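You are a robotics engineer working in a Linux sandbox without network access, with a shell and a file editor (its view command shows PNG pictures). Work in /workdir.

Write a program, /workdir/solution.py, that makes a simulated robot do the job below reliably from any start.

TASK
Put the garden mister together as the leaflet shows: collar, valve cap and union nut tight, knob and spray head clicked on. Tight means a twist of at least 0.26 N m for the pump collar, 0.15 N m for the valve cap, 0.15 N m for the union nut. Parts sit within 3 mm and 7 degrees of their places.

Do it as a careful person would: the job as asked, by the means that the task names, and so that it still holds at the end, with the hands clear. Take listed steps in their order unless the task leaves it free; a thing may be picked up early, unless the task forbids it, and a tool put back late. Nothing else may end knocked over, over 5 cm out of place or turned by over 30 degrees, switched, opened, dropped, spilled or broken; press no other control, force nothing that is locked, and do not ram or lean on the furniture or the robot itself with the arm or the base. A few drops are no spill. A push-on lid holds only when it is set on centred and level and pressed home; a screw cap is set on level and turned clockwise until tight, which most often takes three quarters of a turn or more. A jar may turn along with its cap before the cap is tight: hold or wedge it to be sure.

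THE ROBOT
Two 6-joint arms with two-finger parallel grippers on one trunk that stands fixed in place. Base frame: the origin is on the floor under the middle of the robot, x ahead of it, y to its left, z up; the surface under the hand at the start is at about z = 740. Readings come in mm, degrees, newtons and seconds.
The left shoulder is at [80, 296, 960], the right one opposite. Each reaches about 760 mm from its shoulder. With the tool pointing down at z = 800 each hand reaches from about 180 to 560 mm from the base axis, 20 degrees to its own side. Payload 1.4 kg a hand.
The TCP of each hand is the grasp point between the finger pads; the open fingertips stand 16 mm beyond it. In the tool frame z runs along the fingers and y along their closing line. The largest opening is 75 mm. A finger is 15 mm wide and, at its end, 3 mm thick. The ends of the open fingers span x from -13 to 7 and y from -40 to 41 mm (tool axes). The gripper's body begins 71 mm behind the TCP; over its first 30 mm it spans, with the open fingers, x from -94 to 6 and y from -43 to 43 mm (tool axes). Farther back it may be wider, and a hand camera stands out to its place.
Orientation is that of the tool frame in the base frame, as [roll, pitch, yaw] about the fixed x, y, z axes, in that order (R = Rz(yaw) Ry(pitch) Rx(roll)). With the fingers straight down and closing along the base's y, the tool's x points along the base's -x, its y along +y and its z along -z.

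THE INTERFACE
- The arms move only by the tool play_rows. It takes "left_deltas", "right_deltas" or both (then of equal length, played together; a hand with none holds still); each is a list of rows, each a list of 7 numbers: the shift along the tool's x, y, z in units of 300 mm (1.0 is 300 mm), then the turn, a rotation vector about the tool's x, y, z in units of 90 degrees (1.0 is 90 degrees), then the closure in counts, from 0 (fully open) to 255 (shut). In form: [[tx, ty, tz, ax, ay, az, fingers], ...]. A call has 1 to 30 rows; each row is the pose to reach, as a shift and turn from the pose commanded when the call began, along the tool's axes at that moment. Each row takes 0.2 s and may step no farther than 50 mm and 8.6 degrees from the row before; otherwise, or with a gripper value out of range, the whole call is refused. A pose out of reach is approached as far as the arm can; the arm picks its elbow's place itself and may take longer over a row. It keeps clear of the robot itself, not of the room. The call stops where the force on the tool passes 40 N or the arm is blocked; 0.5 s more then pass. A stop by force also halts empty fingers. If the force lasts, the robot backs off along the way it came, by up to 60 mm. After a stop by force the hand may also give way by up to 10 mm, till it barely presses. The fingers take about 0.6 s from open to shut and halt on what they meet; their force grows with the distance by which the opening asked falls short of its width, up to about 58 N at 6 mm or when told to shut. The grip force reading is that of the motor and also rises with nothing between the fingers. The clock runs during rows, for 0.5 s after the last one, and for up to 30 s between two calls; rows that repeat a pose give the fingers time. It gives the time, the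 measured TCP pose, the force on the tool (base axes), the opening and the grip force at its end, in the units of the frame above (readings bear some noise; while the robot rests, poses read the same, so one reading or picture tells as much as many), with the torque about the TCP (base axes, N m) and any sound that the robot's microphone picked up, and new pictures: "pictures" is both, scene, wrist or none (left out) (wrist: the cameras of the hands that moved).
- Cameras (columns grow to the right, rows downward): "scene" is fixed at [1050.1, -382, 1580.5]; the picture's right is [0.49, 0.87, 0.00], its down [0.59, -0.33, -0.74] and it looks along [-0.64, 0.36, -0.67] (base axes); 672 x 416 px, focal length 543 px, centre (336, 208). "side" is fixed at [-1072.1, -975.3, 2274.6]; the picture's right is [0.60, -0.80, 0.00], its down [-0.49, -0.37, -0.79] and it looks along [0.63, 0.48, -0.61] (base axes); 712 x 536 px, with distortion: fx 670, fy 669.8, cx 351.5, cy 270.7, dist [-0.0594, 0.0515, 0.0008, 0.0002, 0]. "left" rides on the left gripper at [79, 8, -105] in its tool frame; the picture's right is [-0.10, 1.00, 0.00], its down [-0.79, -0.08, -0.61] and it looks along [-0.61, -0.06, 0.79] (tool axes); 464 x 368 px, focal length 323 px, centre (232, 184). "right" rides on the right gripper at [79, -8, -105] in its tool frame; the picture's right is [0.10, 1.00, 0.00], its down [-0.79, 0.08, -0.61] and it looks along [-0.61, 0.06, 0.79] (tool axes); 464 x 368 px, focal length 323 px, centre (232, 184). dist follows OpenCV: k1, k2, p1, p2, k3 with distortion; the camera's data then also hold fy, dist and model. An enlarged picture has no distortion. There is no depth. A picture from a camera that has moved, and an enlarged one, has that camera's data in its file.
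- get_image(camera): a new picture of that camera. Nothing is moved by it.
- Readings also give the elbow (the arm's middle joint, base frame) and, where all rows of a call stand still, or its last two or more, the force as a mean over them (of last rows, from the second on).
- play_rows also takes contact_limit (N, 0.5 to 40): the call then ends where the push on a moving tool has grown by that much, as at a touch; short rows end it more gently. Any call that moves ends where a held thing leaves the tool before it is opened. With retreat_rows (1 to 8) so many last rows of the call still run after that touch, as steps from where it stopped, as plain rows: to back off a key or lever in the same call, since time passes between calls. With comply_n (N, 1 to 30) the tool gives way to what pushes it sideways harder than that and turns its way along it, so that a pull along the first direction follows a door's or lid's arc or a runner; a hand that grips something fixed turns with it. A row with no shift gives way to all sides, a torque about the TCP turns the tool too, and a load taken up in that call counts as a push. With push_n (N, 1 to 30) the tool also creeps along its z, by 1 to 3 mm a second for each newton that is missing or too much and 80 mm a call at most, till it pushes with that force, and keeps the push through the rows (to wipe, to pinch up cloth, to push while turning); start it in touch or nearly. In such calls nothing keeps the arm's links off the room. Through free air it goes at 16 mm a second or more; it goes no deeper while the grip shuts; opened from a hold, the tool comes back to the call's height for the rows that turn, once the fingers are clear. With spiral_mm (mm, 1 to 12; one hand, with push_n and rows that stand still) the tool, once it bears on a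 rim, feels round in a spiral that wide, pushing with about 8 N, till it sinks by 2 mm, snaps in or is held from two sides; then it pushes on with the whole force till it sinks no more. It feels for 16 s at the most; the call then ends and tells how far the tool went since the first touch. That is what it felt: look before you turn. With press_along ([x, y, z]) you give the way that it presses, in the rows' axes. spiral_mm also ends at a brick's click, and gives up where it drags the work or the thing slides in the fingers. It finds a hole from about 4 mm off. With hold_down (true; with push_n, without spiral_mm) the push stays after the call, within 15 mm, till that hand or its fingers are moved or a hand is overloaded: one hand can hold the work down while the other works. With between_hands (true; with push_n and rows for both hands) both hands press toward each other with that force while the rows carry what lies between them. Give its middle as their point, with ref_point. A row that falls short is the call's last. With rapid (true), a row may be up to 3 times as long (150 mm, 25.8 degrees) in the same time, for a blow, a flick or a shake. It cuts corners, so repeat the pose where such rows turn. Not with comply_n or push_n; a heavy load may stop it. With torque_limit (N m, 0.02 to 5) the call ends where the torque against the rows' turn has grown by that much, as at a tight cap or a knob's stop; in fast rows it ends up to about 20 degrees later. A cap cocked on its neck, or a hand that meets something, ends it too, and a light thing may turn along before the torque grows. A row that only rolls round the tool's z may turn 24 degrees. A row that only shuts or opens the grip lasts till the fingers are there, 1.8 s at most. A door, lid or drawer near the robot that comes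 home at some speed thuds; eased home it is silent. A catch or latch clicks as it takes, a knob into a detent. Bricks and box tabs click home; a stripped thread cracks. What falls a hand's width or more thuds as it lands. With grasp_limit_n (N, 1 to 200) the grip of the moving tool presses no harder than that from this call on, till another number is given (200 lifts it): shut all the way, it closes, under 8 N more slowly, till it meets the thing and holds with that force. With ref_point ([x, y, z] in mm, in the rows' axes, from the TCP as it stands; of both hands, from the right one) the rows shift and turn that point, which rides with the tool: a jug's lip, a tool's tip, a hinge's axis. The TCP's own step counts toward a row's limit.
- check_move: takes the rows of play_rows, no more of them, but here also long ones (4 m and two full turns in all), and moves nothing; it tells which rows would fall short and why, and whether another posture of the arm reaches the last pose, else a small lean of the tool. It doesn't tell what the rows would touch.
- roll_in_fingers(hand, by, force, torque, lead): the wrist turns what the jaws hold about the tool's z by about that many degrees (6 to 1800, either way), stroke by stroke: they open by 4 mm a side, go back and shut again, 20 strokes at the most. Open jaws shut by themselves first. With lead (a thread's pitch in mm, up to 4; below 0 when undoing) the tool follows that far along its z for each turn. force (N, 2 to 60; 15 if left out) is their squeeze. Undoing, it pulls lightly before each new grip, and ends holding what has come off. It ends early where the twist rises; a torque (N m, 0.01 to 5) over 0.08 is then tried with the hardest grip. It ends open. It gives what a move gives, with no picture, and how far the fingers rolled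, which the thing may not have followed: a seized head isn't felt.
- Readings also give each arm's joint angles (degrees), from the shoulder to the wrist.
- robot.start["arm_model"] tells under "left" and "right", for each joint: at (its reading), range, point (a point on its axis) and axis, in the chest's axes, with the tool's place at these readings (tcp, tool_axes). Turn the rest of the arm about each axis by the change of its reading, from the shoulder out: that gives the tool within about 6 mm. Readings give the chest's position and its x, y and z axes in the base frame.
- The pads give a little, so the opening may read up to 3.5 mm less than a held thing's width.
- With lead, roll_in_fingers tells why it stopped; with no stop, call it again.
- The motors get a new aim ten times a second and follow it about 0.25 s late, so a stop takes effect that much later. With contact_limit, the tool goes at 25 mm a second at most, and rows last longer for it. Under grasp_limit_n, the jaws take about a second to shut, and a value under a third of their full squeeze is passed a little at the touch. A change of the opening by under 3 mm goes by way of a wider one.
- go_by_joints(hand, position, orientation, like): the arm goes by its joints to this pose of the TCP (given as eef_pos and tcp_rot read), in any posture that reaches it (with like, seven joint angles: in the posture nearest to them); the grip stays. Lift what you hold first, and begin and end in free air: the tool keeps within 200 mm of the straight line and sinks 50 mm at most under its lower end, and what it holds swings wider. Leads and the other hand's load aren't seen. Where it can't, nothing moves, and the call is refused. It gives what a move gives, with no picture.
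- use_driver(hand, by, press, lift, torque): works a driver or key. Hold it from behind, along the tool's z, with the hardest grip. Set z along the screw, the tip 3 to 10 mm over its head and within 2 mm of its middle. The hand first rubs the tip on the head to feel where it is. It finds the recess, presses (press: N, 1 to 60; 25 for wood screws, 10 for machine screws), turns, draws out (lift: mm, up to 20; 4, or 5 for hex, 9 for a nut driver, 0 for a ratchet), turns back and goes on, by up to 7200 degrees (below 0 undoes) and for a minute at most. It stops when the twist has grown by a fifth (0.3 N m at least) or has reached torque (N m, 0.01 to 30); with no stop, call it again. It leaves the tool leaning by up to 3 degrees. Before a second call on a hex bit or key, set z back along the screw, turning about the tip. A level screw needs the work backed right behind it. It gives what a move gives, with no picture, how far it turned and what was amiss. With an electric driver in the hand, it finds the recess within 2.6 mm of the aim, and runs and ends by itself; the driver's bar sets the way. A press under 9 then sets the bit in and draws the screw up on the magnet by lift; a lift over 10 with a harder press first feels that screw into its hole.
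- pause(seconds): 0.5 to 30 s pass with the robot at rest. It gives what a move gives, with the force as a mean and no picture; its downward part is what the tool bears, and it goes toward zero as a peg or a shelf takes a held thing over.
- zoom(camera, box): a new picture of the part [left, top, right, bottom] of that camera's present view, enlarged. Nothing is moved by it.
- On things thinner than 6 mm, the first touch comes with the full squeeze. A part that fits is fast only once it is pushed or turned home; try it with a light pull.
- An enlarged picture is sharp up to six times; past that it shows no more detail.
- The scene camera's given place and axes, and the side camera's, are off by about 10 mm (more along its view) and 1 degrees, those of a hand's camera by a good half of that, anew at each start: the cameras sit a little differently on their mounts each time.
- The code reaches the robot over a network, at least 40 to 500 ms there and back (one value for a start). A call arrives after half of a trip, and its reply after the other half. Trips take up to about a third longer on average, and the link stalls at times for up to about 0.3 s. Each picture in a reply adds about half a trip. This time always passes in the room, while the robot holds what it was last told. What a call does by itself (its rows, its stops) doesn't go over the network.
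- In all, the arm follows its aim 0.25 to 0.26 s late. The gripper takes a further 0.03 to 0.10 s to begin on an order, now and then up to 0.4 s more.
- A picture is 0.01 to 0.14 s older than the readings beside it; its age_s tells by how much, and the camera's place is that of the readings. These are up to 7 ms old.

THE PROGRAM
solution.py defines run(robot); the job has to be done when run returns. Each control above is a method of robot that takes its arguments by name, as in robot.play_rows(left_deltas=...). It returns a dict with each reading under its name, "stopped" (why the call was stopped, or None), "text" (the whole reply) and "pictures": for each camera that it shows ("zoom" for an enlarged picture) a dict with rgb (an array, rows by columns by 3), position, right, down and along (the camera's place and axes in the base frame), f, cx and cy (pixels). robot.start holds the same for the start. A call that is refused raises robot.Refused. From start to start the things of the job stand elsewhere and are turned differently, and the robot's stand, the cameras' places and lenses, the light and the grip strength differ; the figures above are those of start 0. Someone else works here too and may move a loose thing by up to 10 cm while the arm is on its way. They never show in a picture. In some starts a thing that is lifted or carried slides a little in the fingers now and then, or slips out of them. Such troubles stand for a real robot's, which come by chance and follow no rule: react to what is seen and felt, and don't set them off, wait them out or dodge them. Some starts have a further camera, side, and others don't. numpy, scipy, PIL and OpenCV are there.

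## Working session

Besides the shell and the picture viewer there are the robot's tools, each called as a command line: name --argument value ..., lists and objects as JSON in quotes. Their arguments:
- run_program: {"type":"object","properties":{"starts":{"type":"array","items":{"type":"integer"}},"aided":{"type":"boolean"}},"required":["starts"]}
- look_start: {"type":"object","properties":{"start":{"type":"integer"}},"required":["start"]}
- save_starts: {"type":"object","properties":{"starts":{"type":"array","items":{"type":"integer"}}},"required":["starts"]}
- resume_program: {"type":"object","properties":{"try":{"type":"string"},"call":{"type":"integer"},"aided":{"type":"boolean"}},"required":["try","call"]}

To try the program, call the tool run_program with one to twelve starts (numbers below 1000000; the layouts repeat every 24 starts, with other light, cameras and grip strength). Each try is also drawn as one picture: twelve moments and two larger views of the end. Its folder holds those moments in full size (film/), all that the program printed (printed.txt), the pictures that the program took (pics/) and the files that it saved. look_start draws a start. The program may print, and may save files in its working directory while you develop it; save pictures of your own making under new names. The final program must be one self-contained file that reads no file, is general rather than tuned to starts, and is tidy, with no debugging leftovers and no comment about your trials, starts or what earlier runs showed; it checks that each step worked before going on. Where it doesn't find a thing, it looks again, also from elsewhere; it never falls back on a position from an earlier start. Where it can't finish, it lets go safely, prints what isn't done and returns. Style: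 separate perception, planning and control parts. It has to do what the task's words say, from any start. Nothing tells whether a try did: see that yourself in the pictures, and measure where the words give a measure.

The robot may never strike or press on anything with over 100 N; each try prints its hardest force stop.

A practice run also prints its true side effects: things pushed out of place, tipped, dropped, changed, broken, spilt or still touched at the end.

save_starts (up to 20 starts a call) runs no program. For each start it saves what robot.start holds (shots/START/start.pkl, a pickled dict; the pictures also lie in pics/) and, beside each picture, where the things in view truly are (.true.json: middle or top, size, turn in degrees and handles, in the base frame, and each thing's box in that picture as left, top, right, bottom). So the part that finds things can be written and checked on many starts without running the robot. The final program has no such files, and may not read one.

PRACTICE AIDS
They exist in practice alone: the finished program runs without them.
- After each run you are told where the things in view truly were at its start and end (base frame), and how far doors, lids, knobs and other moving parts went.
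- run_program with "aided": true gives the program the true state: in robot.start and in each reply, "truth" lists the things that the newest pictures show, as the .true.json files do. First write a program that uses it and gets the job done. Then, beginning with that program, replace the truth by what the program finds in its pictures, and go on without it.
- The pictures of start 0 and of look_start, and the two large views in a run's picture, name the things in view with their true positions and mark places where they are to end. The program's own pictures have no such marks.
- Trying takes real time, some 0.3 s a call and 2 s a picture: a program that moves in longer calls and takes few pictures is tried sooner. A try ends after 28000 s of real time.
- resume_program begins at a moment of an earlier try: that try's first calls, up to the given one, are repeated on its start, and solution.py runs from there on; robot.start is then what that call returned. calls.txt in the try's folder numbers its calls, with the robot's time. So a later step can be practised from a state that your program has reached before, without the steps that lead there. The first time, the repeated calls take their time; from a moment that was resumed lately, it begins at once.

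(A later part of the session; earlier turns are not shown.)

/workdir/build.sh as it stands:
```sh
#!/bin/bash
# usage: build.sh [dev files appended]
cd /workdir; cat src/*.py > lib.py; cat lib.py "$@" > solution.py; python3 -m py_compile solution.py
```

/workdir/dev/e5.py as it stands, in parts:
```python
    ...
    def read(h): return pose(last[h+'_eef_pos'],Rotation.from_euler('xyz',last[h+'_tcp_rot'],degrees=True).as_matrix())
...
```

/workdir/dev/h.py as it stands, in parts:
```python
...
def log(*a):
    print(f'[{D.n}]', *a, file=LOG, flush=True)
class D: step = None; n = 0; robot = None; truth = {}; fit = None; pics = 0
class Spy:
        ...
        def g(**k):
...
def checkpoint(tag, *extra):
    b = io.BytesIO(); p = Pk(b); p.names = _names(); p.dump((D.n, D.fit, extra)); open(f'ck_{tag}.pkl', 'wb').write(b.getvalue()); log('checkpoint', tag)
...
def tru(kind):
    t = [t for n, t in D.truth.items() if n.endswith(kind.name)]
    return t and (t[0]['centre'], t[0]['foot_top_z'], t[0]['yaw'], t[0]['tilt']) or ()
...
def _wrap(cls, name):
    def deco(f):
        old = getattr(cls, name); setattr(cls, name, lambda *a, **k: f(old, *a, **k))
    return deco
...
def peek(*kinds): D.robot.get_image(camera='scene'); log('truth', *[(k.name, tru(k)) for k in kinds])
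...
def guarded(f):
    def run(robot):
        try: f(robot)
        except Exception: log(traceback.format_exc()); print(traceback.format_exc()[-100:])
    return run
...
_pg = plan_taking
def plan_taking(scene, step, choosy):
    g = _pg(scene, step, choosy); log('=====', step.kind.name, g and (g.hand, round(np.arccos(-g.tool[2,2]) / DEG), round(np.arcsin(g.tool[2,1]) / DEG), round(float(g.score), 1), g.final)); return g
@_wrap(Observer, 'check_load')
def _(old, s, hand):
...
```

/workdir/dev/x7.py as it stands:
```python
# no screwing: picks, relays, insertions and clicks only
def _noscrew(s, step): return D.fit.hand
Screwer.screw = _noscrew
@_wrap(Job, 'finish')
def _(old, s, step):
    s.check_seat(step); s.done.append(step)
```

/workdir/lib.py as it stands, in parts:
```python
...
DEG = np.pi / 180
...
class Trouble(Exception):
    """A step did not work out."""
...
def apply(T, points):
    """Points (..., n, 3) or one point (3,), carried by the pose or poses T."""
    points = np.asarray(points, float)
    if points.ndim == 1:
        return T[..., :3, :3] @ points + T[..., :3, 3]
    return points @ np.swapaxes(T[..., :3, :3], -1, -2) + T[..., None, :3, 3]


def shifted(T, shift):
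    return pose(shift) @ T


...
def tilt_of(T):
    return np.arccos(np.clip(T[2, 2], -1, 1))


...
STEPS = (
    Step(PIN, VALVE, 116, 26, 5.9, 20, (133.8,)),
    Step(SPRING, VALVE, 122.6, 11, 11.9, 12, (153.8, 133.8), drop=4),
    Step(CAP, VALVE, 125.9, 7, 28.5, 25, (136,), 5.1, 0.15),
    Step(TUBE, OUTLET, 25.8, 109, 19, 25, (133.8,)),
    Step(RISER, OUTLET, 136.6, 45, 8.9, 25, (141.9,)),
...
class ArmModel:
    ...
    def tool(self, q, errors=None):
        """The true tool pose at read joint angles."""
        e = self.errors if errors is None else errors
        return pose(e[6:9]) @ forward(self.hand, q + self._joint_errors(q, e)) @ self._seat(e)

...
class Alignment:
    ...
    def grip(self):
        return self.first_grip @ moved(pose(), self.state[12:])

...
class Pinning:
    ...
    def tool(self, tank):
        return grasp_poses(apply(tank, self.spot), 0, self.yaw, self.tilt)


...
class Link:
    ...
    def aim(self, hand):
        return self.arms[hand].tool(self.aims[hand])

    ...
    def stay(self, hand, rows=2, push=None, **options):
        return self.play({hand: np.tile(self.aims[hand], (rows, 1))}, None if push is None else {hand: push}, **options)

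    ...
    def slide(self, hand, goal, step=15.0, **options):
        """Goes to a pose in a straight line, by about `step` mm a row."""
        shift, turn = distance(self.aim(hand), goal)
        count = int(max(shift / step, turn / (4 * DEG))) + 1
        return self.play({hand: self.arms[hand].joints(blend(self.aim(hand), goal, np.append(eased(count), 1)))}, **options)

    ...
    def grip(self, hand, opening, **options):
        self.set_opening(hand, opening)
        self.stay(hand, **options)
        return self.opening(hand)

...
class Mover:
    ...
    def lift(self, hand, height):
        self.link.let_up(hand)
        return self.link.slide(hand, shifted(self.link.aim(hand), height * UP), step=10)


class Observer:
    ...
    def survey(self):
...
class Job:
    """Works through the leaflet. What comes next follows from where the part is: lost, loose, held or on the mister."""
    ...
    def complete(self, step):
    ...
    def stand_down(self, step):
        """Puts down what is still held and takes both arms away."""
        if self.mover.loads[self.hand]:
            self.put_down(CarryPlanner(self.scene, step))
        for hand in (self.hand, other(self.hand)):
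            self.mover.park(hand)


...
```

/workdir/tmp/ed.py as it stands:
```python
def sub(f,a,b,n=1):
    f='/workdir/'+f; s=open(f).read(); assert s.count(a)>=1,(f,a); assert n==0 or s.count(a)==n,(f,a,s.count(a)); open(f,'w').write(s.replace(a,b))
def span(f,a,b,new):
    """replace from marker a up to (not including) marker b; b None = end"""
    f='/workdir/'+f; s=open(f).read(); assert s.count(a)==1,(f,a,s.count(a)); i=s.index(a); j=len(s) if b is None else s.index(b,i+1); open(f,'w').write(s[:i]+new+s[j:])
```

```bash
cd /workdir; cat src/h_grasp.py src/i_carry.py
```

```text
# ======================================================================================
# Planning: grasps, screwing strokes and viewpoints
# ======================================================================================
# A hand takes a part across its axis. Its tilt to that axis stays the same from pick to place; its yaw is free.

FINGERTIP = np.array([[7.0, 0, 16.3], [-4.0, 0, 16.3]])
TILTS = np.arange(0, 61, 5) * DEG
YAWS = np.arange(-175, 180, 5) * DEG
BACK_OFF = 70.0
PINNING_SPOTS = np.concatenate([box((-73, 73), (-28, 28), (TANK_TOP,)), box((-42, 42), (-31, 31), (TANK_TOP,))])
PINNING_FORCE, SCREWING_FORCE = 15.0, 4.0


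def grasp_poses(foot, low, yaws, tilt, aside=0.0):
    """Tool poses whose fingers reach down to `low` above a part's foot, with its axis `aside` along the closing line."""
    R = hand_rotation(yaws, tilt)
    drop = -((FINGERTIP - PINCH) @ hand_rotation(0.0, tilt)[2]).min()
    return pose(foot + (low + drop) * UP - R @ (PINCH + [0, aside, 0]), R)


def backed(T, way=BACK_OFF):
    return T @ pose([0, 0, -way])


def stack_top(scene, step):
    """The height of the highest thing at a step's port."""
    return scene.top_ring(step.port)[0, 2] - 0.5


def ease(room, solids, paths, least_gap=1.5, stretch=False):
    """How well each path of tool poses (n, k, 4, 4) can be followed: 0 at best, minus infinity if not at all."""
    arm = room.arms[solids.hand]
    slack, scores = arm.slack(paths, stretch).min(1), np.full(len(paths), -np.inf)
    for i in np.flatnonzero((slack > 1 * DEG) & (solids.lowest(paths).min(1) > TRAY_Z + least_gap)):
        joints = arm.joints(paths[i])
        gap = room.clearance(solids, joints[0]).min()
        gap = min(gap, room.clearance(solids, joints[1:]).min(initial=30)) if gap > least_gap else gap
        if gap > least_gap:
            scores[i] = -4 * ramp(gap, 9, 0) ** 2 - 2 * ramp(slack[i], 25 * DEG, 0) ** 2 - 0.3 * joints[0, 4] ** 2
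    return scores


@dataclass
class Pinning:
    """Shut fingers that bear on a spot on top of the tank, given in the tank's axes."""

    hand: str
    spot: np.ndarray
    yaw: float
    tilt: float

    def tool(self, tank):
        return grasp_poses(apply(tank, self.spot), 0, self.yaw, self.tilt)


@dataclass
class Stroke:
    """A sweep of one hand, clockwise from one yaw to another, while the other hand pins the tank down."""

    hand: str
    tilt: float
    first_yaw: float
    last_yaw: float
    pinning: Pinning
    score: float


def can_press(arm, tools, force):
    aims = bent(arm.hand, arm.joints(tools), -force * UP)
    return (np.minimum(aims - JOINT_LOW, JOINT_HIGH - aims).min(-1) > 3 * DEG) & (arm.slack(tools) > 4 * DEG)


def plan_pinnings(room, scene, step, hand):
    """For each spot far from a step's port, the pinning that leaves most room for the other arm."""
    arm, solids, port = scene.arms[hand], solids_of(hand, 0), apply(scene.tank, step.place()[:3, 3])
    others_way = np.linspace(port + 60 * UP, (port + arm_base(other(hand))) / 2 + 220 * UP, 6)
    yaws, tilts = (a.ravel() for a in np.meshgrid(YAWS[::2], TILTS[2:]))
    found = []
    for spot in PINNING_SPOTS[abs(PINNING_SPOTS[:, 0] - step.port) > 70]:
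        tools = np.concatenate([grasp_poses(apply(scene.tank, spot), 0, YAWS[::2], tilt) for tilt in TILTS[2:]])
        points = np.concatenate([apply(tools, solids.corners[32:]), skeleton(hand, arm.joints(tools))[:, 1:]], 1)
        gaps = np.linalg.norm(points[:, :, None] - others_way, axis=-1)
        scores = np.where(can_press(arm, tools, PINNING_FORCE), -np.log(np.mean(gaps ** -6.0, (1, 2))) / 6 - 0.2 * tilts, -np.inf)
        for i in np.argsort(-scores)[:np.isfinite(scores).sum()]:
            if np.isfinite(ease(room, solids, shifted(tools[i], np.outer([6, 20, 50], UP))[None], 5)):
                found.append((scores[i], Pinning(hand, spot, yaws[i], tilts[i])))
                break
    return [pinning for _, pinning in sorted(found, key=lambda f: -f[0])[:3]]


def plan_stroke(scene, step):
    """The best sweep with which to screw a part down, or None."""
    options = []
    for hand in HANDS:
        arm, solids = scene.arms[hand], solids_of(hand, min(step.width + 12, FULL_OPENING))
        for pinning in plan_pinnings(Room(scene), scene, step, other(hand)):
            helper = scene.arms[pinning.hand]
            room = Room(scene, [step.kind], arm_cloud(helper, helper.joints(pinning.tool(scene.tank)), 0), 2)
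            for tilt in TILTS:
                if options and max(stroke.score for stroke in options) > -tilt / (40 * DEG):
                    break
                tools = grasp_poses(apply(scene.tank, step.place()[:3, 3]), step.low, YAWS, tilt)
                scores = ease(room, solids, np.stack([tools, backed(tools, 20), backed(tools)], 1), 3)
                scores[~can_press(arm, tools, SCREWING_FORCE)] = -np.inf
                for i in np.flatnonzero(np.isfinite(scores)):
                    for j in range(max(i - 24, 0), i - 3):
                        score = 0.5 * scores[j:i + 1].min() - 120 * DEG / (YAWS[i] - YAWS[j]) + 1 - tilt / (40 * DEG)
                        options += [Stroke(hand, tilt, YAWS[i], YAWS[j], pinning, score)] * bool(np.isfinite(score))
    return max(options, key=lambda stroke: stroke.score, default=None)


def plan_viewpoint(room, hand, spot, features, screens, other_eye=None):
    """Joint angles from which a hand's camera sees the features near a spot well, and across the other camera's view."""
    arm = room.arms[hand]
    yaw, tilt, right, down, reach = (a.ravel() for a in np.meshgrid(
        YAWS[::2], np.arange(0, 60, 12) * DEG, (-0.45, 0, 0.45), (-0.38, -0.22), (210, 260, 320, 400)))
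    R = hand_rotation(yaw, tilt)
    rays = np.einsum("nij,nj->ni", R @ arm.mount[:3, :3], unit(np.stack([right, down, np.ones_like(right)], -1)))
    eyes = spot - reach[:, None] * rays
    tools = pose(eyes - R @ arm.mount[:3, 3], R)
    information = (np.eye(3) - rays[:, None] * rays[..., None]) / (reach[:, None, None] + 200) ** 2 + 1e-7 * np.eye(3)
    if other_eye is not None:
        information += (np.eye(3) - np.outer(*[unit(spot - other_eye)] * 2)) / 350 ** 2
    scores = -np.log(np.trace(invert(information), axis1=1, axis2=2)) / 2 - 1.5 * (np.arcsin(-rays[:, 2]) - 33 * DEG) ** 2
    scores[arm.slack(tools) < 6 * DEG] = -np.inf
    solids, best = solids_of(hand, 3), (-np.inf, None)
    for i in np.argsort(-scores):
        if scores[i] <= best[0]:
            break
        hidden = [np.mean([body.blocks(eyes[i], points) for body in screens], 0).astype(bool).mean() for points in features]
        score = scores[i] + 1.2 * np.log(1.02 - np.array(hidden)).mean() - 0.03
        if score > best[0] and room.clearance(solids, arm.joints(tools[i]))[0] > 15:
            best = score, arm.joints(tools[i])
    return best[1]


# ======================================================================================
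# Planning: how to carry a part to the mister, if need be by way of the table
# ======================================================================================

SPINS = pose(np.zeros((len(YAWS), 3)), about(2, YAWS))
PUTTING_SPOTS = box(np.arange(320, 621, 20), np.arange(-480, 481, 20), (0,))


@dataclass(eq=False)
class Hold:
    """A way to have a part between the fingers: tool poses in the part's axes, all around it."""

    hand: str
    tools: np.ndarray
    width: float
    tilt: int = 0  # of the fingers to the part's axis, in degrees


@lru_cache(maxsize=None)
def holds_across(step, rest_deg, height, width):
    """Holds with a level closing line, at that far from the foot of a part that rests at some tilt."""
    T = step.kind.tilted(rest_deg * DEG)
    point = apply(T, height * UP)
    return [Hold(hand, SPINS @ invert(T) @ grasp_poses(point, max(-5, 0.6 - point[2]), yaw, lean * DEG, aside), width,
                 (lean + side * rest_deg + 180) % 360 - 180)
            for lean in range(-30 if rest_deg else 0, 76, 5) for yaw, side in ((0, 1), (np.pi, -1))[:1 + (0 < rest_deg < 170)]
            for hand in HANDS for aside in {step.wall, -step.wall}]


def sections(step):
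    """Heights and widths at which a part can be taken just to be moved."""
    points, top = step.kind.shape.surface(1.5), step.kind.height
    heights = [] if step.wall else np.linspace(4, top - 3, min(int(top / 5), 8))
    return [(step.low + 5, step.width)] + [(z, 2 * points[abs(points[:, 2] - z) < 3.5, 0].max()) for z in heights]


@dataclass
class Taking:
    """How to take a loose part, and whether it can go to the mister in that grip."""

    hand: str
    tool: np.ndarray  # in the part's axes
    width: float
    opening: float
    score: float
    final: bool


@dataclass
class Load:
    """A part in a hand."""

    kind: Kind
    grip: np.ndarray  # its pose in the tool's axes
    width: float
    final: bool


@dataclass
class Raking:
    """Shut fingers that bear on the far rim of a part and draw it nearer."""

    hand: str
    tool: np.ndarray  # in the part's axes
    pull: np.ndarray
    score: float


def lifting_height(scene, step, T):
    """How far a part at T has to rise to come free of its socket or of the mister."""
    if scene.floor(T[:3, 3]) > TRAY_Z:
        return TABLE_Z + stack_top(scene, step) + 25 - T[2, 3] + step.kind.clearing(tilt_of(T), 0)
    return 45 if step.kind is TUBE else 30


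class CarryPlanner:
    """Scores are given for each of a hold's tool poses."""

    def __init__(self, scene, step):
        self.scene, self.step, self.kind, self.room = scene, step, step.kind, Room(scene, without=[step.kind])
        self.seat = scene.tank @ step.place(step.set_on + step.drop)
        self.footprints = cKDTree(self.room.points[:, :2])
        self.mister_scores = {}

    def on_mister(self, hold, least_gap=1.5):
        if hold not in self.mister_scores:
            tools, rise = self.seat @ hold.tools, lifting_height(self.scene, self.step, self.seat) * UP
            paths = np.stack([tools, shifted(tools, rise / 2), shifted(tools, rise), backed(tools, 20), backed(tools)], 1)
            self.mister_scores[hold] = ease(self.room, solids_of(hold.hand, hold.width + 9), paths, least_gap)
        return self.mister_scores[hold]

    def on_table(self, hold, T, opening, wanted=True):
        tools, solids = T @ hold.tools, solids_of(hold.hand, opening)
        lift = shifted(tools, lifting_height(self.scene, self.step, T) * UP)
        paths = np.stack([tools, backed(tools, 15), backed(tools, 40), backed(tools), lift], 1)
        scores = np.full(len(tools), -np.inf)
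        clear = wanted & (solids.fingertips(tools) > T[2, 3] - self.kind.clearing(tilt_of(T), 0) - 0.8)
        if clear.any():
            scores[clear] = ease(self.room, solids, paths[clear], stretch=True)
        return scores

    def fits(self, hold, opening, index):
        """Whether the open fingers pass the part and the closing ones meet it only where they should."""
        points = apply(invert(hold.tools[index]), self.kind.cloud)
        wide = points[abs(points[:, 1]) > hold.width / 2 + (np.inf if self.step.wall else 1.2)]
        return solids_of(hold.hand, opening).gap(points) > 1 and solids_of(hold.hand, 0).gap(wide * [1, 0, 1] + [0, 1, 0]) > 2.5

    def takings(self, hold, T, onward):
        """The openings with which a part at T can be taken, each with its scores, which add to those of the way onward."""
        for room, cost in ((16, 0), (9, 0.7)):
            opening = min(hold.width + room, FULL_OPENING)
            scores = self.on_table(hold, T, opening, np.isfinite(onward)) - cost
            for i in np.flatnonzero(np.isfinite(scores)):
                scores[i] = scores[i] if self.fits(hold, opening, i) else -np.inf
            if np.isfinite(scores).any():
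                yield opening, scores + onward
                if scores.max() > -0.7:
                    return

    def best_taking(self, T, places, final):
        """The nearer a hold is to one from above, the better it serves on the mister or to set a fallen part upright."""
        rest_deg, best = 0 if stands(T) else round(tilt_of(T) / DEG), None
        holds = [(abs(hold.tilt - 15) / (30 if final else 8) if rest_deg else hold.tilt / 30 + 0.3 * (place != places[0]), hold)
                 for place in places for hold in holds_across(self.step, rest_deg, *place) if not final or abs(hold.tilt - 5) < 86]
        for cost, hold in sorted(holds, key=lambda pair: pair[0]):
            if best and best.score > -cost:
                break
            onward = self.on_mister(hold) - cost if final else np.array([-cost])
            if onward.max() <= (best.score if best else -np.inf):
                continue
            for opening, scores in self.takings(hold, T, onward if self.kind.marks else onward.max()):
                if scores.max() > (best.score if best else -np.inf):
                    best = Taking(hold.hand, hold.tools[scores.argmax()], hold.width, opening, scores.max(), final)
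        return best

    def direct(self, T):
        """The best way to take a part at T that also serves on the mister, or None. A lying spray head is taken below its nozzle."""
        return self.best_taking(T, [(5 if self.kind is HEAD and not stands(T) else self.step.low + 5, self.step.width)], True)

    def anyhow(self, T):
        """The best way to take a part at T at all, or None."""
        return self.best_taking(T, sections(self.step), False)

    def raking(self, T):
        """The best way to draw a part nearer that no hand can take, or None. The hand lies on its side to reach farther."""
        points, options = apply(T, self.kind.shape.surface(1.5)), []
        for hand in HANDS:
            for aside in np.array([0, 15, -15, 30, -30]) * DEG:
                yaw = bearing(points.mean(0) - arm_base(hand)) + aside
                out = heading(yaw)
                free = [self.footprints.query((points[::9] - way * out)[:, :2])[0].min() > 3 for way in range(10, 71, 10)]
                way = 10 * (free + [False]).index(False)
                rim = points[(points @ (UP + 0.35 * out)).argmax()]
                for short, lean, side in product(np.arange(0, self.kind.radius, 5), range(44, 77, 3), (-1, 1)) if way > 10 else ():
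                    R = hand_rotation(yaw, lean * DEG) @ about(2, side * np.pi / 2)
                    tool = pose(rim - short * out - R @ [0, -3.9 * np.sign(R[2, 1]), 11], R)
                    options.append(Raking(hand, tool, -way * out, way / 15 - short / 2 - lean / 10 - 3 * abs(aside)))
        for raking in options:
            ends = np.array([raking.tool, shifted(raking.tool, raking.pull)])
            path = np.concatenate([ends, shifted(ends, 15 * UP), [backed(shifted(ends[0], 15 * UP))]])
            raking.score += 0.3 * ease(self.room, solids_of(raking.hand, 0), path[None], stretch=True)[0]
        best = max(options, key=lambda raking: raking.score, default=None)
        return replace(best, tool=invert(T) @ best.tool) if best and np.isfinite(best.score) else None

    def placing(self, hand, load):
        """The pose on the mister to which a held part is best brought, or None."""
        hold = Hold(hand, (SPINS if not self.kind.marks else pose()[None]) @ invert(load.grip), load.width)
        scores = self.on_mister(hold, -1)
        return self.seat @ hold.tools[scores.argmax()] @ load.grip if np.isfinite(scores).any() else None

    def spots(self, hand):
        """Free places on the table: a few in easy reach of that hand and of both, and more from all over."""
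        spots = PUTTING_SPOTS[self.scene.overhang(PUTTING_SPOTS) < -15 - self.kind.radius]
        free = self.footprints.query(spots[:, :2])[0] - self.kind.radius
        spots, room = spots[free >= 14], np.minimum(free[free >= 14], 70)
        reaches = {h: np.linalg.norm((spots - arm_base(h))[:, :2], axis=1) for h in HANDS}
        handy = list({(room - 0.3 * np.max([abs(reaches[h] - reach) for h in hands], 0)).argmax() for hands, reach in (
            ([hand], 470), ([hand], 570), (HANDS, 470), ([hand], 370), (HANDS, 570), ([hand], 630))})
        more = []
        for i in np.argsort(-room, kind="stable"):
            if reaches[hand][i] < 660 and np.linalg.norm(spots[handy + more] - spots[i], axis=1).min() > 45:
                more.append(i)
        return [[pose(spot + self.scene.floor(spot) * UP) for spot in spots[chosen]] for chosen in (handy, more)]

    def releases(self, hand, load, opening):
        """For each way to rest, the nearest attitude in which the hand can let the part go: (cost, attitude, rest)."""
        kind, solids, spin, found = self.kind, solids_of(hand, opening), np.pi / 2 - bearing(load.grip[1]), {}
        for tilt in sorted(filter(kind.surely_settles, range(-179, 181)), key=lambda tilt: abs(abs(tilt) - kind.settles(tilt))):
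            attitude, rest = kind.tilted(tilt * DEG, spin), np.sign(tilt) * kind.settles(tilt)
            tool = attitude @ invert(load.grip)
            if rest not in found and solids.lowest(tool) > 2 and solids.fingertips(tool) > -0.7:
                found[rest] = abs(tilt - rest) / 6 + abs(rest) / 10, attitude, kind.tilted(rest * DEG, spin)
        return found.values()

    def settings(self, hand, load, spots):
        """Yields ways to put a held part down at some spots: (score, pose when let go, pose at rest)."""
        opening = min(load.width + 12, FULL_OPENING)
        for (cost, attitude, rest), spot in product(self.releases(hand, load, opening), spots):
            scores = self.on_table(Hold(hand, SPINS @ attitude @ invert(load.grip), load.width), spot, opening)
            while np.isfinite(scores).any():
                i = scores.argmax()
                place = spot @ SPINS[i]
                if self.footprints.query(apply(place @ rest, self.kind.cloud)[:, :2])[0].min() > 8:
                    yield scores[i] - cost, place @ attitude, place @ rest
                scores[abs(wrap(YAWS - YAWS[i])) < (np.inf if stands(rest) and not self.kind.marks else 28 * DEG)] = -np.inf

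    def putting_down(self, hand, load):
        """The pose on the table in which a held part is best let go for a new grip, or None."""
        best_total, best, dead_end = -np.inf, None, -50
        for spots in self.spots(hand):
            for score, release, rest in sorted(self.settings(hand, load, spots), key=lambda setting: -setting[0])[:24]:
                if score - 1.5 > best_total:
                    onward = self.direct(rest)
                    total = score + (onward.score if onward else dead_end)
                    best_total, best = (total, release) if total > best_total else (best_total, best)
            if best_total > dead_end:
                break
        return best


def plan_taking(scene, step, choosy):
    """A taking or raking for a loose part, or None. If choosy, a part is rather put down once than carried awkwardly."""
    planner, T = CarryPlanner(scene, step), scene.loose[step.kind].pose
    direct = planner.direct(T)
    if direct and (direct.score > -4.5 or not choosy or not step.kind.surely_settles(0)):
        return direct
    relay = planner.anyhow(T)
    return relay if relay and (not direct or relay.score > direct.score + 2.5) else direct or planner.raking(T)
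```

```bash
cd /workdir; cat > tmp/e_h.py <<'EOF'
from ed import sub
sub('dev/h.py', """    g = _pg(scene, step, choosy); log('=====', step.kind.name, g and (g.hand, round(np.arccos(-g.tool[2,2]) / DEG), round(np.arcsin(g.tool[2,1]) / DEG), round(float(g.score), 1), g.final)); return g
""", """    t = time.time(); g = _pg(scene, step, choosy); T = scene.loose[step.kind].pose
    log('=====', step.kind.name, g and (g.hand, round(np.arccos(-g.tool[2,2]) / DEG), round(np.arcsin(g.tool[2,1]) / DEG), round(float(g.score), 1), getattr(g, 'final', 'RAKE')),
        'at', apply(T, step.kind.centre), 'tilt', round(tilt_of(T) / DEG), 'true', tru(step.kind), f'{time.time() - t:.0f}s'); return g
@_wrap(Observer, 'examine')
def _(old, s, hint):
    r = old(s, hint); log('  hint', hint.kind.name, f'{hint.score:.2f}', hint.middle, 'tilt', round(tilt_of(hint.pose) / DEG), '->', r and (round(r.quality, 2), apply(r.pose, hint.kind.centre), round(tilt_of(r.pose) / DEG))); return r
@_wrap(Observer, 'search')
def _(old, s, kinds, *a, **k):
    t = time.time(); n = D.n; r = old(s, kinds, *a, **k)
    if kinds: log('SEARCH', [x.name for x in kinds], 'missing', [x.name for x in r], D.n - n, 'calls', f'{time.time() - t:.0f}s', 'true', tru(kinds[0]))
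    return r
@_wrap(Fitter, 'put_down')
def _(old, s, hand, T):
    log('PUTDOWN', hand, T[:3, 3], 'tilt', round(tilt_of(T) / DEG)); old(s, hand, T)
""")
EOF
cd tmp; python3 e_h.py; cd ..
cat > dev/x9.py <<'EOF'
# drop injection; goes on with independent steps after a failure
START = int(os.getcwd().split('start')[-1])
exec(open('/workdir/dev/drops.py').read())
DROP = dict(DROPS.get(START, {}))
def _drop(job):
    hand = job.hand; c = job.link.closure[hand]
    job.link.grip(hand, min(job.mover.loads[hand].width + 20, 75)); job.link.stay(hand, 5); job.link.closure[hand] = c; job.link.stay(hand, 4)
    peek(D.step.kind); raise Trouble('injected drop')
@_wrap(Job, 'deliver')
def _(old, s, step):
    key = step.kind.name.split()[-1]
    if DROP.get(key) == 'lift': del DROP[key]; _drop(s)
    if DROP.get(key) == 'high': del DROP[key]; s.mover.lift(s.hand, 70); _drop(s)
    old(s, step)
@_wrap(Insertion, 'watch')
def _(old, s, gate):
    key = s.kind.name.split()[-1]
    if DROP.get(key) == 'tank':
        del DROP[key]; s.link.slide(s.hand, shifted(s.link.aim(s.hand), [0, 30 if s.hand == 'left' else -30, 0])); _drop(D.fit)
    old(s, gate)
def run(robot):
    job = Job(robot); job.observer.survey(); bad = set()
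    for step in STEPS:
        if step.port in bad: continue
        try: job.complete(step)
        except Exception:
            log('FAILED', step.kind.name, traceback.format_exc()[-700:]); bad.add(step.port); checkpoint('fail_' + step.kind.name.split()[-1])
            if job.mover.loads[job.hand]: job.stand_down(step)
    job.stand_down(step); print('left', [s.kind.name for s in STEPS if s not in job.done])
run = guarded(run)
EOF
cat > dev/drops.py <<'EOF'
DROPS = {10: dict(pin='lift', spring='high', cap='high'),
         3: dict(tube='lift', riser='high', nut='high', head='high', seal='high', bush='high', collar='high'),
         5: dict(pin='high', barrel='lift', plunger='lift', knob='high', riser='lift', cap='tank')}
EOF
./build.sh dev/h.py dev/x7.py dev/x9.py; python3 -c "
import lib
print([k.name for k in lib.KINDS])"
```

```text
['tank', 'valve pin', 'valve spring', 'valve cap', 'dip tube', 'riser pipe', 'union nut', 'neck seal', 'pump barrel', 'pump plunger', 'guide bush', 'pump collar', 'spray head', 'pump knob']
```

```bash
cd /workdir; sed -i "s/riser='/pipe='/g" dev/drops.py; cat dev/drops.py
```

```text
DROPS = {10: dict(pin='lift', spring='high', cap='high'),
         3: dict(tube='lift', pipe='high', nut='high', head='high', seal='high', bush='high', collar='high'),
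         5: dict(pin='high', barrel='lift', plunger='lift', knob='high', pipe='lift', cap='tank')}
```

run_program --starts '[1,10,3,5]' --aided true

```text
start 1: the program ran to its end; ended at 1859 s after 998 calls; force stops 0; side effects: none; picture: runs/035_start1/film.png
truly, at the start (base frame, mm): garden mister tank middle [585.0, -3.0, 811.0], turned -78.0 degrees; neck seal middle [373.0, 171.0, 744.0], turned -173.0 degrees; pump barrel middle [426.0, 275.0, 794.0], turned -87.0 degrees; pump plunger middle [396.0, 104.0, 808.0], turned 147.0 degrees; guide bush middle [612.0, 498.0, 752.0], turned -20.0 degrees; valve pin middle [433.0, -66.0, 759.0], turned -114.0 degrees; valve spring middle [445.0, -171.0, 754.0], turned 118.0 degrees; dip tube middle [635.0, -220.0, 802.0], turned -90.0 degrees; riser pipe middle [451.0, 122.0, 777.0], turned -14.0 degrees; pump collar middle [407.0, 435.0, 759.0], turned -46.0 degrees; pump knob middle [490.0, 190.0, 755.0], turned -111.0 degrees; valve cap middle [379.0, 13.0, 751.0], turned 139.0 degrees; union nut middle [528.0, -482.0, 753.0], turned -30.0 degrees; spray head middle [803.0, -273.0, 755.0], turned -150.0 degrees; parts tray middle [535.0, -290.0, 757.0], turned -90.0 degrees; parts tray middle [535.0, 340.0, 746.0], turned -90.0 degrees
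truly, at the end (base frame, mm): garden mister tank middle [584.0, -3.0, 811.0], turned -80.0 degrees; neck seal middle [589.0, -29.0, 882.0], turned 145.0 degrees; pump barrel middle [588.0, -29.0, 845.0], turned -111.0 degrees; pump plunger middle [588.0, -30.0, 867.0], turned 127.0 degrees; guide bush middle [588.0, -29.0, 899.0], turned -36.0 degrees; valve spring middle [600.0, -96.0, 873.0], turned 69.0 degrees; dip tube middle [578.0, 38.0, 825.0], turned -91.0 degrees; riser pipe middle [578.0, 38.0, 914.0], turned -80.0 degrees; pump collar middle [589.0, -29.0, 894.0], turned 59.0 degrees; pump knob middle [588.0, -30.0, 933.0], turned -143.0 degrees; valve cap middle [600.0, -96.0, 881.0], turned 118.0 degrees; union nut middle [577.0, 38.0, 883.0], turned 16.0 degrees; spray head middle [724.0, -321.0, 749.0], turned -3.0 degrees; parts tray middle [535.0, 340.0, 746.0], turned -90.0 degrees; parts tray middle [535.0, -290.0, 757.0], turned -90.0 degrees
Trouble: the watching arm is in the way.
Trouble: the fingers did not close on the spray head.
Trouble: the spray head is not where it was.
Trouble: the fingers did not close on the spray head.
Trouble: the spray head is not where it was.
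Trouble: the spray head is not where it was.
Trouble: the spray head is not where it was.
Trouble: there is no way to bring the spray head to the mister.
left ['spray head']

start 10: the program ran to its end; ended at 1187 s after 724 calls; force stops 0; side effects: none; picture: runs/035_start10/film.png
truly, at the start (base frame, mm): garden mister tank middle [479.0, 29.0, 811.0], turned 155.0 degrees; neck seal middle [531.0, 433.0, 748.0], turned -101.0 degrees; pump barrel middle [628.0, 397.0, 794.0], turned -81.0 degrees; pump plunger middle [658.0, 77.0, 808.0], turned -132.0 degrees; guide bush middle [554.0, 363.0, 756.0], turned -75.0 degrees; valve pin middle [514.0, -130.0, 759.0], turned -147.0 degrees; valve spring middle [373.0, -137.0, 750.0], turned -29.0 degrees; dip tube middle [615.0, -229.0, 802.0], turned -88.0 degrees; riser pipe middle [457.0, -117.0, 777.0], turned 57.0 degrees; pump collar middle [491.0, 277.0, 759.0], turned 77.0 degrees; pump knob middle [785.0, 340.0, 755.0], turned 69.0 degrees; valve cap middle [663.0, -321.0, 755.0], turned 76.0 degrees; union nut middle [373.0, -220.0, 757.0], turned 35.0 degrees; spray head middle [554.0, -225.0, 759.0], turned -7.0 degrees; parts tray middle [523.0, 365.0, 746.0], turned -92.0 degrees; parts tray middle [518.0, -303.0, 757.0], turned -88.0 degrees
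truly, at the end (base frame, mm): garden mister tank middle [478.0, 30.0, 811.0], turned 155.0 degrees; neck seal middle [454.0, 41.0, 882.0], turned -99.0 degrees; pump barrel middle [454.0, 41.0, 845.0], turned -121.0 degrees; pump plunger middle [454.0, 41.0, 867.0], turned -148.0 degrees; guide bush middle [454.0, 41.0, 899.0], turned -112.0 degrees; valve pin middle [394.0, 70.0, 875.0], turned 57.0 degrees; valve spring middle [374.0, -139.0, 750.0], turned -28.0 degrees; dip tube middle [516.0, 11.0, 824.0], turned -71.0 degrees; riser pipe middle [516.0, 11.0, 914.0], turned 67.0 degrees; pump collar middle [454.0, 41.0, 894.0], turned 106.0 degrees; pump knob middle [454.0, 41.0, 933.0], turned 33.0 degrees; valve cap middle [664.0, -319.0, 755.0], turned 76.0 degrees; union nut middle [516.0, 12.0, 883.0], turned 39.0 degrees; spray head middle [522.0, 23.0, 952.0], turned 154.0 degrees; parts tray middle [523.0, 365.0, 746.0], turned -92.0 degrees; parts tray middle [519.0, -300.0, 757.0], turned -88.0 degrees
Trouble: injected drop.
Trouble: injected drop.
Trouble: the valve spring is not where it was.
Trouble: there is no way to bring the valve spring to the mister.
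Trouble: there is no way to bring the valve spring to the mister.
Trouble: there is no way to bring the valve spring to the mister.
Trouble: there is no way to bring the valve spring to the mister.
Trouble: there is no way to bring the valve spring to the mister.
left ['valve spring', 'valve cap']

start 3: the program ran to its end; ended at 1431 s after 884 calls; force stops 0; side effects: none; picture: runs/035_start3/film.png
truly, at the start (base frame, mm): garden mister tank middle [504.0, 45.0, 811.0], turned 98.0 degrees; neck seal middle [365.0, 228.0, 744.0], turned -113.0 degrees; pump barrel middle [338.0, 521.0, 794.0], turned 172.0 degrees; pump plunger middle [508.0, 470.0, 811.0], turned 96.0 degrees; guide bush middle [324.0, 33.0, 752.0], turned 166.0 degrees; valve pin middle [376.0, 154.0, 759.0], turned -47.0 degrees; valve spring middle [588.0, -222.0, 754.0], turned 118.0 degrees; dip tube middle [596.0, -182.0, 802.0], turned -92.0 degrees; riser pipe middle [480.0, -222.0, 781.0], turned -178.0 degrees; pump collar middle [364.0, 378.0, 759.0], turned 150.0 degrees; pump knob middle [504.0, 239.0, 755.0], turned 85.0 degrees; valve cap middle [293.0, -258.0, 751.0], turned 167.0 degrees; union nut middle [298.0, -59.0, 753.0], turned -103.0 degrees; spray head middle [526.0, -153.0, 759.0], turned 163.0 degrees; parts tray middle [494.0, -249.0, 757.0], turned -92.0 degrees; parts tray middle [477.0, 439.0, 746.0], turned -85.0 degrees
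truly, at the end (base frame, mm): garden mister tank middle [504.0, 46.0, 811.0], turned 98.0 degrees; neck seal middle [500.0, 71.0, 882.0], turned -99.0 degrees; pump barrel middle [504.0, 65.0, 925.0], turned 118.0 degrees; pump plunger middle [508.0, 470.0, 811.0], turned 96.0 degrees; guide bush middle [324.0, 33.0, 752.0], turned 166.0 degrees; valve pin middle [490.0, 139.0, 875.0], turned -86.0 degrees; dip tube middle [510.0, 4.0, 824.0], turned -80.0 degrees; riser pipe middle [510.0, 4.0, 914.0], turned -155.0 degrees; pump collar middle [364.0, 378.0, 759.0], turned 150.0 degrees; pump knob middle [504.0, 239.0, 755.0], turned 85.0 degrees; valve cap middle [491.0, 139.0, 881.0], turned -153.0 degrees; union nut middle [510.0, 4.0, 883.0], turned -75.0 degrees; spray head middle [522.0, 6.0, 952.0], turned 98.0 degrees; parts tray middle [477.0, 439.0, 746.0], turned -85.0 degrees; parts tray middle [494.0, -249.0, 757.0], turned -92.0 degrees
Trouble: the valve cap is not where it was.
Trouble: injected drop.
Trouble: injected drop.
Trouble: injected drop.
Trouble: injected drop.
Trouble: the pump barrel does not sit in its place.
Trouble: the pump barrel is not where it was.
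Trouble: the pump barrel is not where it was.
Trouble: the pump barrel is not where it was.
Trouble: the pump barrel is not where it was.
Trouble: the pump barrel is not where it was.
Trouble: the pump barrel is not where it was.
Trouble: injected drop.
left ['pump barrel', 'pump plunger', 'guide bush', 'pump collar', 'pump knob']

start 5: the program ran to its end; ended at 2598 s after 1751 calls; force stops 1, the hardest at 40 N; side effects: none; picture: runs/035_start5/film.png
truly, at the start (base frame, mm): garden mister tank middle [552.0, -38.0, 811.0], turned 74.0 degrees; neck seal middle [337.0, 277.0, 748.0], turned -16.0 degrees; pump barrel middle [615.0, 220.0, 794.0], turned -152.0 degrees; pump plunger middle [456.0, 299.0, 811.0], turned 176.0 degrees; guide bush middle [394.0, 22.0, 752.0], turned -152.0 degrees; valve pin middle [643.0, -506.0, 759.0], turned -40.0 degrees; valve spring middle [291.0, -270.0, 750.0], turned -66.0 degrees; dip tube middle [585.0, -270.0, 802.0], turned -90.0 degrees; riser pipe middle [469.0, -223.0, 781.0], turned -166.0 degrees; pump collar middle [515.0, 393.0, 759.0], turned 64.0 degrees; pump knob middle [461.0, 188.0, 759.0], turned -16.0 degrees; valve cap middle [378.0, -52.0, 751.0], turned -44.0 degrees; union nut middle [548.0, -324.0, 757.0], turned 173.0 degrees; spray head middle [406.0, -397.0, 759.0], turned 117.0 degrees; parts tray middle [485.0, -340.0, 757.0], turned -90.0 degrees; parts tray middle [473.0, 297.0, 746.0], turned -90.0 degrees
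truly, at the end (base frame, mm): garden mister tank middle [554.0, -38.0, 811.0], turned 72.0 degrees; pump barrel middle [561.0, -13.0, 845.0], turned -60.0 degrees; pump plunger middle [561.0, -12.0, 867.0], turned 115.0 degrees; guide bush middle [562.0, -13.0, 899.0], turned -135.0 degrees; valve pin middle [583.0, 51.0, 875.0], turned 15.0 degrees; valve spring middle [548.0, 28.0, 864.0], turned -130.0 degrees; dip tube middle [542.0, -78.0, 825.0], turned -43.0 degrees; riser pipe middle [542.0, -78.0, 914.0], turned -161.0 degrees; pump collar middle [562.0, -13.0, 894.0], turned -30.0 degrees; pump knob middle [459.0, 188.0, 759.0], turned -17.0 degrees; valve cap middle [1086.0, -328.0, 749.0], turned 177.0 degrees; union nut middle [542.0, -78.0, 883.0], turned -149.0 degrees; spray head middle [554.0, -82.0, 953.0], turned 73.0 degrees; parts tray middle [473.0, 297.0, 746.0], turned -90.0 degrees; parts tray middle [485.0, -340.0, 757.0], turned -90.0 degrees; garden mister leaflet middle [788.0, 74.0, 873.0], turned -82.0 degrees
Trouble: injected drop.
Trouble: the valve spring is not where it was.
Trouble: the valve spring does not go in.
Trouble: the left arm was stopped on its way.
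Trouble: injected drop.
Trouble: the valve cap is nowhere to be seen.
Trouble: the valve cap is nowhere to be seen.
Trouble: the valve cap is nowhere to be seen.
Trouble: the valve cap is nowhere to be seen.
Trouble: the valve cap is nowhere to be seen.
Trouble: the right arm was stopped.
Trouble: injected drop.
Trouble: injected drop.
Trouble: injected drop.
Trouble: the right arm was stopped on its way.
Trouble: the pump knob is not where it was.
Trouble: the pump knob is not where it was.
Trouble: the pump knob is not where it was.
Trouble: the pump knob is not where it was.
Trouble: the pump knob is not where it was.
Trouble: the pump knob is not where it was.
Trouble: injected drop.
ouble(f"the {kind.name} is not where it was")
<run_path>.Trouble: the pump knob is not where it was
```

```bash
cd /workdir; grep -nE "=====|TROUBLE|SEARCH|hint|PUTDOWN|MOVED|DONE|FAILED|!!" runs/035_start1/log.txt | sed 's/^[0-9]*://' | grep -v "hint" | cut -c1-210 | tail -60
```

```text
[506] DONE pump barrel 223s clock 925.7 tank ([586.0, -2.0, 811.0], -79.0) 
[506] ===== pump plunger ('right', 50, 0, -1.8, True) at [381.4 105.4 807.6] tilt 0 true ([396.0, 104.0, 808.0], [740.0, 875.0], 147.0, 0) 0s
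[574] DONE pump plunger 132s clock 1056.6 tank ([586.0, -2.0, 811.0], -79.0) 
[574] ===== guide bush ('left', 50, 0, -2.7, True) at [600.3 498.9 751.5] tilt 0 true ([612.0, 498.0, 752.0], [740.0, 764.0], -20.0, 0) 2s
[631] DONE guide bush 124s clock 1160.9 tank ([586.0, -2.0, 811.0], -79.0) 
[631] ===== pump collar ('left', 0, 0, -0.3, False) at [394.3 436.3 758.8] tilt 0 true ([407.0, 435.0, 759.0], [744.0, 774.0], -46.0, 0) 4s
[643] PUTDOWN left [420.   0. 740.] tilt 0
[651]   !! stopped in row 6 (left hand): the force on the tool changed by as much as was asked; the commanded pose now lies on the row's line, as far along as the tool got []
[654] ===== pump collar ('right', 45, 0, -1.5, True) at [419.3   0.4 754.8] tilt 0 true ([434.0, 1.0, 755.0], [740.0, 770.0], 68.0, 0) 0s
[696] DONE pump collar 148s clock 1302.1 tank ([586.0, -2.0, 811.0], -80.0) 
[696] ===== spray head ('right', 62, 62, -1.8, 'RAKE') at [ 794.  -286.2  754.7] tilt 0 true ([803.0, -273.0, 755.0], [740.0, 770.0], -150.0, 0) 2s
[718] SEARCH ['spray head'] missing [] 7 calls 8s true ([799.0, -273.0, 755.0], [740.0, 770.0], -150.0, 0)
[718] ===== spray head ('right', 62, 62, -1.9, 'RAKE') at [ 795.  -287.   754.9] tilt 0 true ([799.0, -273.0, 755.0], [740.0, 770.0], -150.0, 0) 2s
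[730] MOVED spray head [799.0, -273.0, 755.0] -> [734.0, -270.0, 755.0] tilt 0
[738] SEARCH ['spray head'] missing [] 5 calls 5s true ([734.0, -271.0, 755.0], [740.0, 770.0], -152.0, 0)
[738] ===== spray head ('right', 50, 0, -2.8, False) at [ 730.2 -285.3  754.9] tilt 0 true ([734.0, -271.0, 755.0], [740.0, 770.0], -152.0, 0) 3s
[748] MOVED spray head [734.0, -272.0, 755.0] -> [733.0, -289.0, 754.0] tilt 27
[748]   !! stopped in row 1 (right hand): the held thing left the tool; the commanded pose is now the measured one []
[749] MOVED spray head [733.0, -289.0, 754.0] -> [731.0, -296.0, 752.0] tilt 31
[750] MOVED spray head [731.0, -296.0, 752.0] -> [729.0, -311.0, 749.0] tilt 90
[750] TROUBLE the fingers did not close on the spray head ([729.0, -311.0, 749.0], [735.0, 764.0], -43.0, 90)
[750] ===== spray head ('right', 50, 0, -2.8, False) at [ 730.2 -285.3  754.9] tilt 0 true ([729.0, -311.0, 749.0], [735.0, 764.0], -43.0, 90) 3s
[753] TROUBLE the spray head is not where it was ([729.0, -311.0, 749.0], [735.0, 764.0], -43.0, 90)
[765] SEARCH ['spray head'] missing [] 11 calls 12s true ([729.0, -311.0, 749.0], [735.0, 764.0], -43.0, 90)
[765] ===== spray head ('right', 45, 0, -10.6, False) at [ 726.1 -321.3  750.7] tilt 90 true ([729.0, -311.0, 749.0], [735.0, 764.0], -43.0, 90) 2s
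[770] MOVED spray head [729.0, -311.0, 749.0] -> [743.0, -307.0, 749.0] tilt 90
[775] MOVED spray head [746.0, -306.0, 749.0] -> [751.0, -308.0, 749.0] tilt 90
[775]   !! stopped in row 2 (right hand): the held thing left the tool; the commanded pose is now the measured one []
[776] MOVED spray head [751.0, -308.0, 749.0] -> [762.0, -317.0, 749.0] tilt 90
[777] TROUBLE the fingers did not close on the spray head ([762.0, -316.0, 749.0], [735.0, 764.0], -31.0, 90)
[777] ===== spray head ('right', 45, 0, -10.6, False) at [ 726.1 -321.3  750.7] tilt 90 true ([762.0, -316.0, 749.0], [735.0, 764.0], -31.0, 90) 2s
[780] TROUBLE the spray head is not where it was ([762.0, -316.0, 749.0], [735.0, 764.0], -31.0, 90)
[788] SEARCH ['spray head'] missing [] 7 calls 7s true ([762.0, -316.0, 749.0], [735.0, 764.0], -31.0, 90)
[788] ===== spray head ('right', 71, -18, -1.8, 'RAKE') at [ 760.5 -326.6  750.6] tilt 90 true ([762.0, -316.0, 749.0], [735.0, 764.0], -31.0, 90) 3s
[800] MOVED spray head [762.0, -316.0, 750.0] -> [742.0, -317.0, 757.0] tilt 107
[801] MOVED spray head [742.0, -317.0, 757.0] -> [748.0, -319.0, 749.0] tilt 90
[815] SEARCH ['spray head'] missing [] 12 calls 15s true ([748.0, -319.0, 749.0], [735.0, 764.0], -16.0, 90)
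[815] ===== spray head ('right', 80, -10, -1.8, 'RAKE') at [ 746.8 -321.6  752.2] tilt 90 true ([748.0, -319.0, 749.0], [735.0, 764.0], -16.0, 90) 3s
[844] SEARCH ['spray head'] missing [] 11 calls 13s true ([747.0, -319.0, 749.0], [735.0, 764.0], -14.0, 90)
[844] ===== spray head ('right', 81, -10, -2.5, 'RAKE') at [ 744.3 -321.7  752.8] tilt 90 true ([747.0, -319.0, 749.0], [735.0, 764.0], -14.0, 90) 3s
[847] TROUBLE the spray head is not where it was ([747.0, -319.0, 749.0], [735.0, 764.0], -14.0, 90)
[853] SEARCH ['spray head'] missing [] 5 calls 5s true ([747.0, -319.0, 749.0], [735.0, 764.0], -14.0, 90)
[853] ===== spray head ('right', 80, -10, -1.9, 'RAKE') at [ 748.2 -325.3  751.9] tilt 89 true ([747.0, -319.0, 749.0], [735.0, 764.0], -14.0, 90) 3s
[865] MOVED spray head [747.0, -319.0, 749.0] -> [731.0, -320.0, 749.0] tilt 90
[888] SEARCH ['spray head'] missing [] 20 calls 24s true ([731.0, -320.0, 749.0], [735.0, 764.0], -9.0, 90)
[888] ===== spray head ('right', 85, -7, -3.1, 'RAKE') at [ 729.4 -322.3  752. ] tilt 91 true ([731.0, -320.0, 749.0], [735.0, 764.0], -9.0, 90) 3s
[891] TROUBLE the spray head is not where it was ([731.0, -320.0, 749.0], [735.0, 764.0], -9.0, 90)
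[912] SEARCH ['spray head'] missing [] 20 calls 24s true ([731.0, -320.0, 749.0], [735.0, 764.0], -9.0, 90)
[912] ===== spray head ('right', 85, -7, -3.1, 'RAKE') at [ 729.2 -322.5  751.8] tilt 91 true ([731.0, -320.0, 749.0], [735.0, 764.0], -9.0, 90) 3s
[928] MOVED spray head [731.0, -321.0, 749.0] -> [724.0, -321.0, 749.0] tilt 90
[942] SEARCH ['spray head'] missing [] 11 calls 16s true ([724.0, -321.0, 749.0], [735.0, 764.0], -3.0, 90)
[942] ===== spray head None at [ 721.7 -318.7  752.9] tilt 90 true ([724.0, -321.0, 749.0], [735.0, 764.0], -3.0, 90) 3s
[942] TROUBLE there is no way to bring the spray head to the mister ([724.0, -321.0, 749.0], [735.0, 764.0], -3.0, 90)
[942] TROUBLE the spray head could not be fitted ([724.0, -321.0, 749.0], [735.0, 764.0], -3.0, 90)
[942] FAILED spray head py", line 2812, in <lambda>
    D.step = step; t = time.time(); old(s, step); log('DONE', step.kind.name, f'{time.time() - t:.0f}s', 'clock', s.link.reply.get('clock'), 'tank', tru(TANK)[::2], (peek(step.kind, TANK) or '') if step.clicks 
[942] ===== pump knob ('right', 45, 0, -1.6, True) at [477.4 191.9 754.8] tilt 0 true ([490.0, 190.0, 755.0], [740.0, 770.0], -111.0, 0) 0s
[991] MOVED pump plunger [592.0, -27.0, 867.0] -> [588.0, -30.0, 866.0] tilt 0
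[991]   !! None ['heard: snap']
[996] DONE pump knob 111s clock 1846.6 tank ([584.0, -3.0, 811.0], -80.0) 
```

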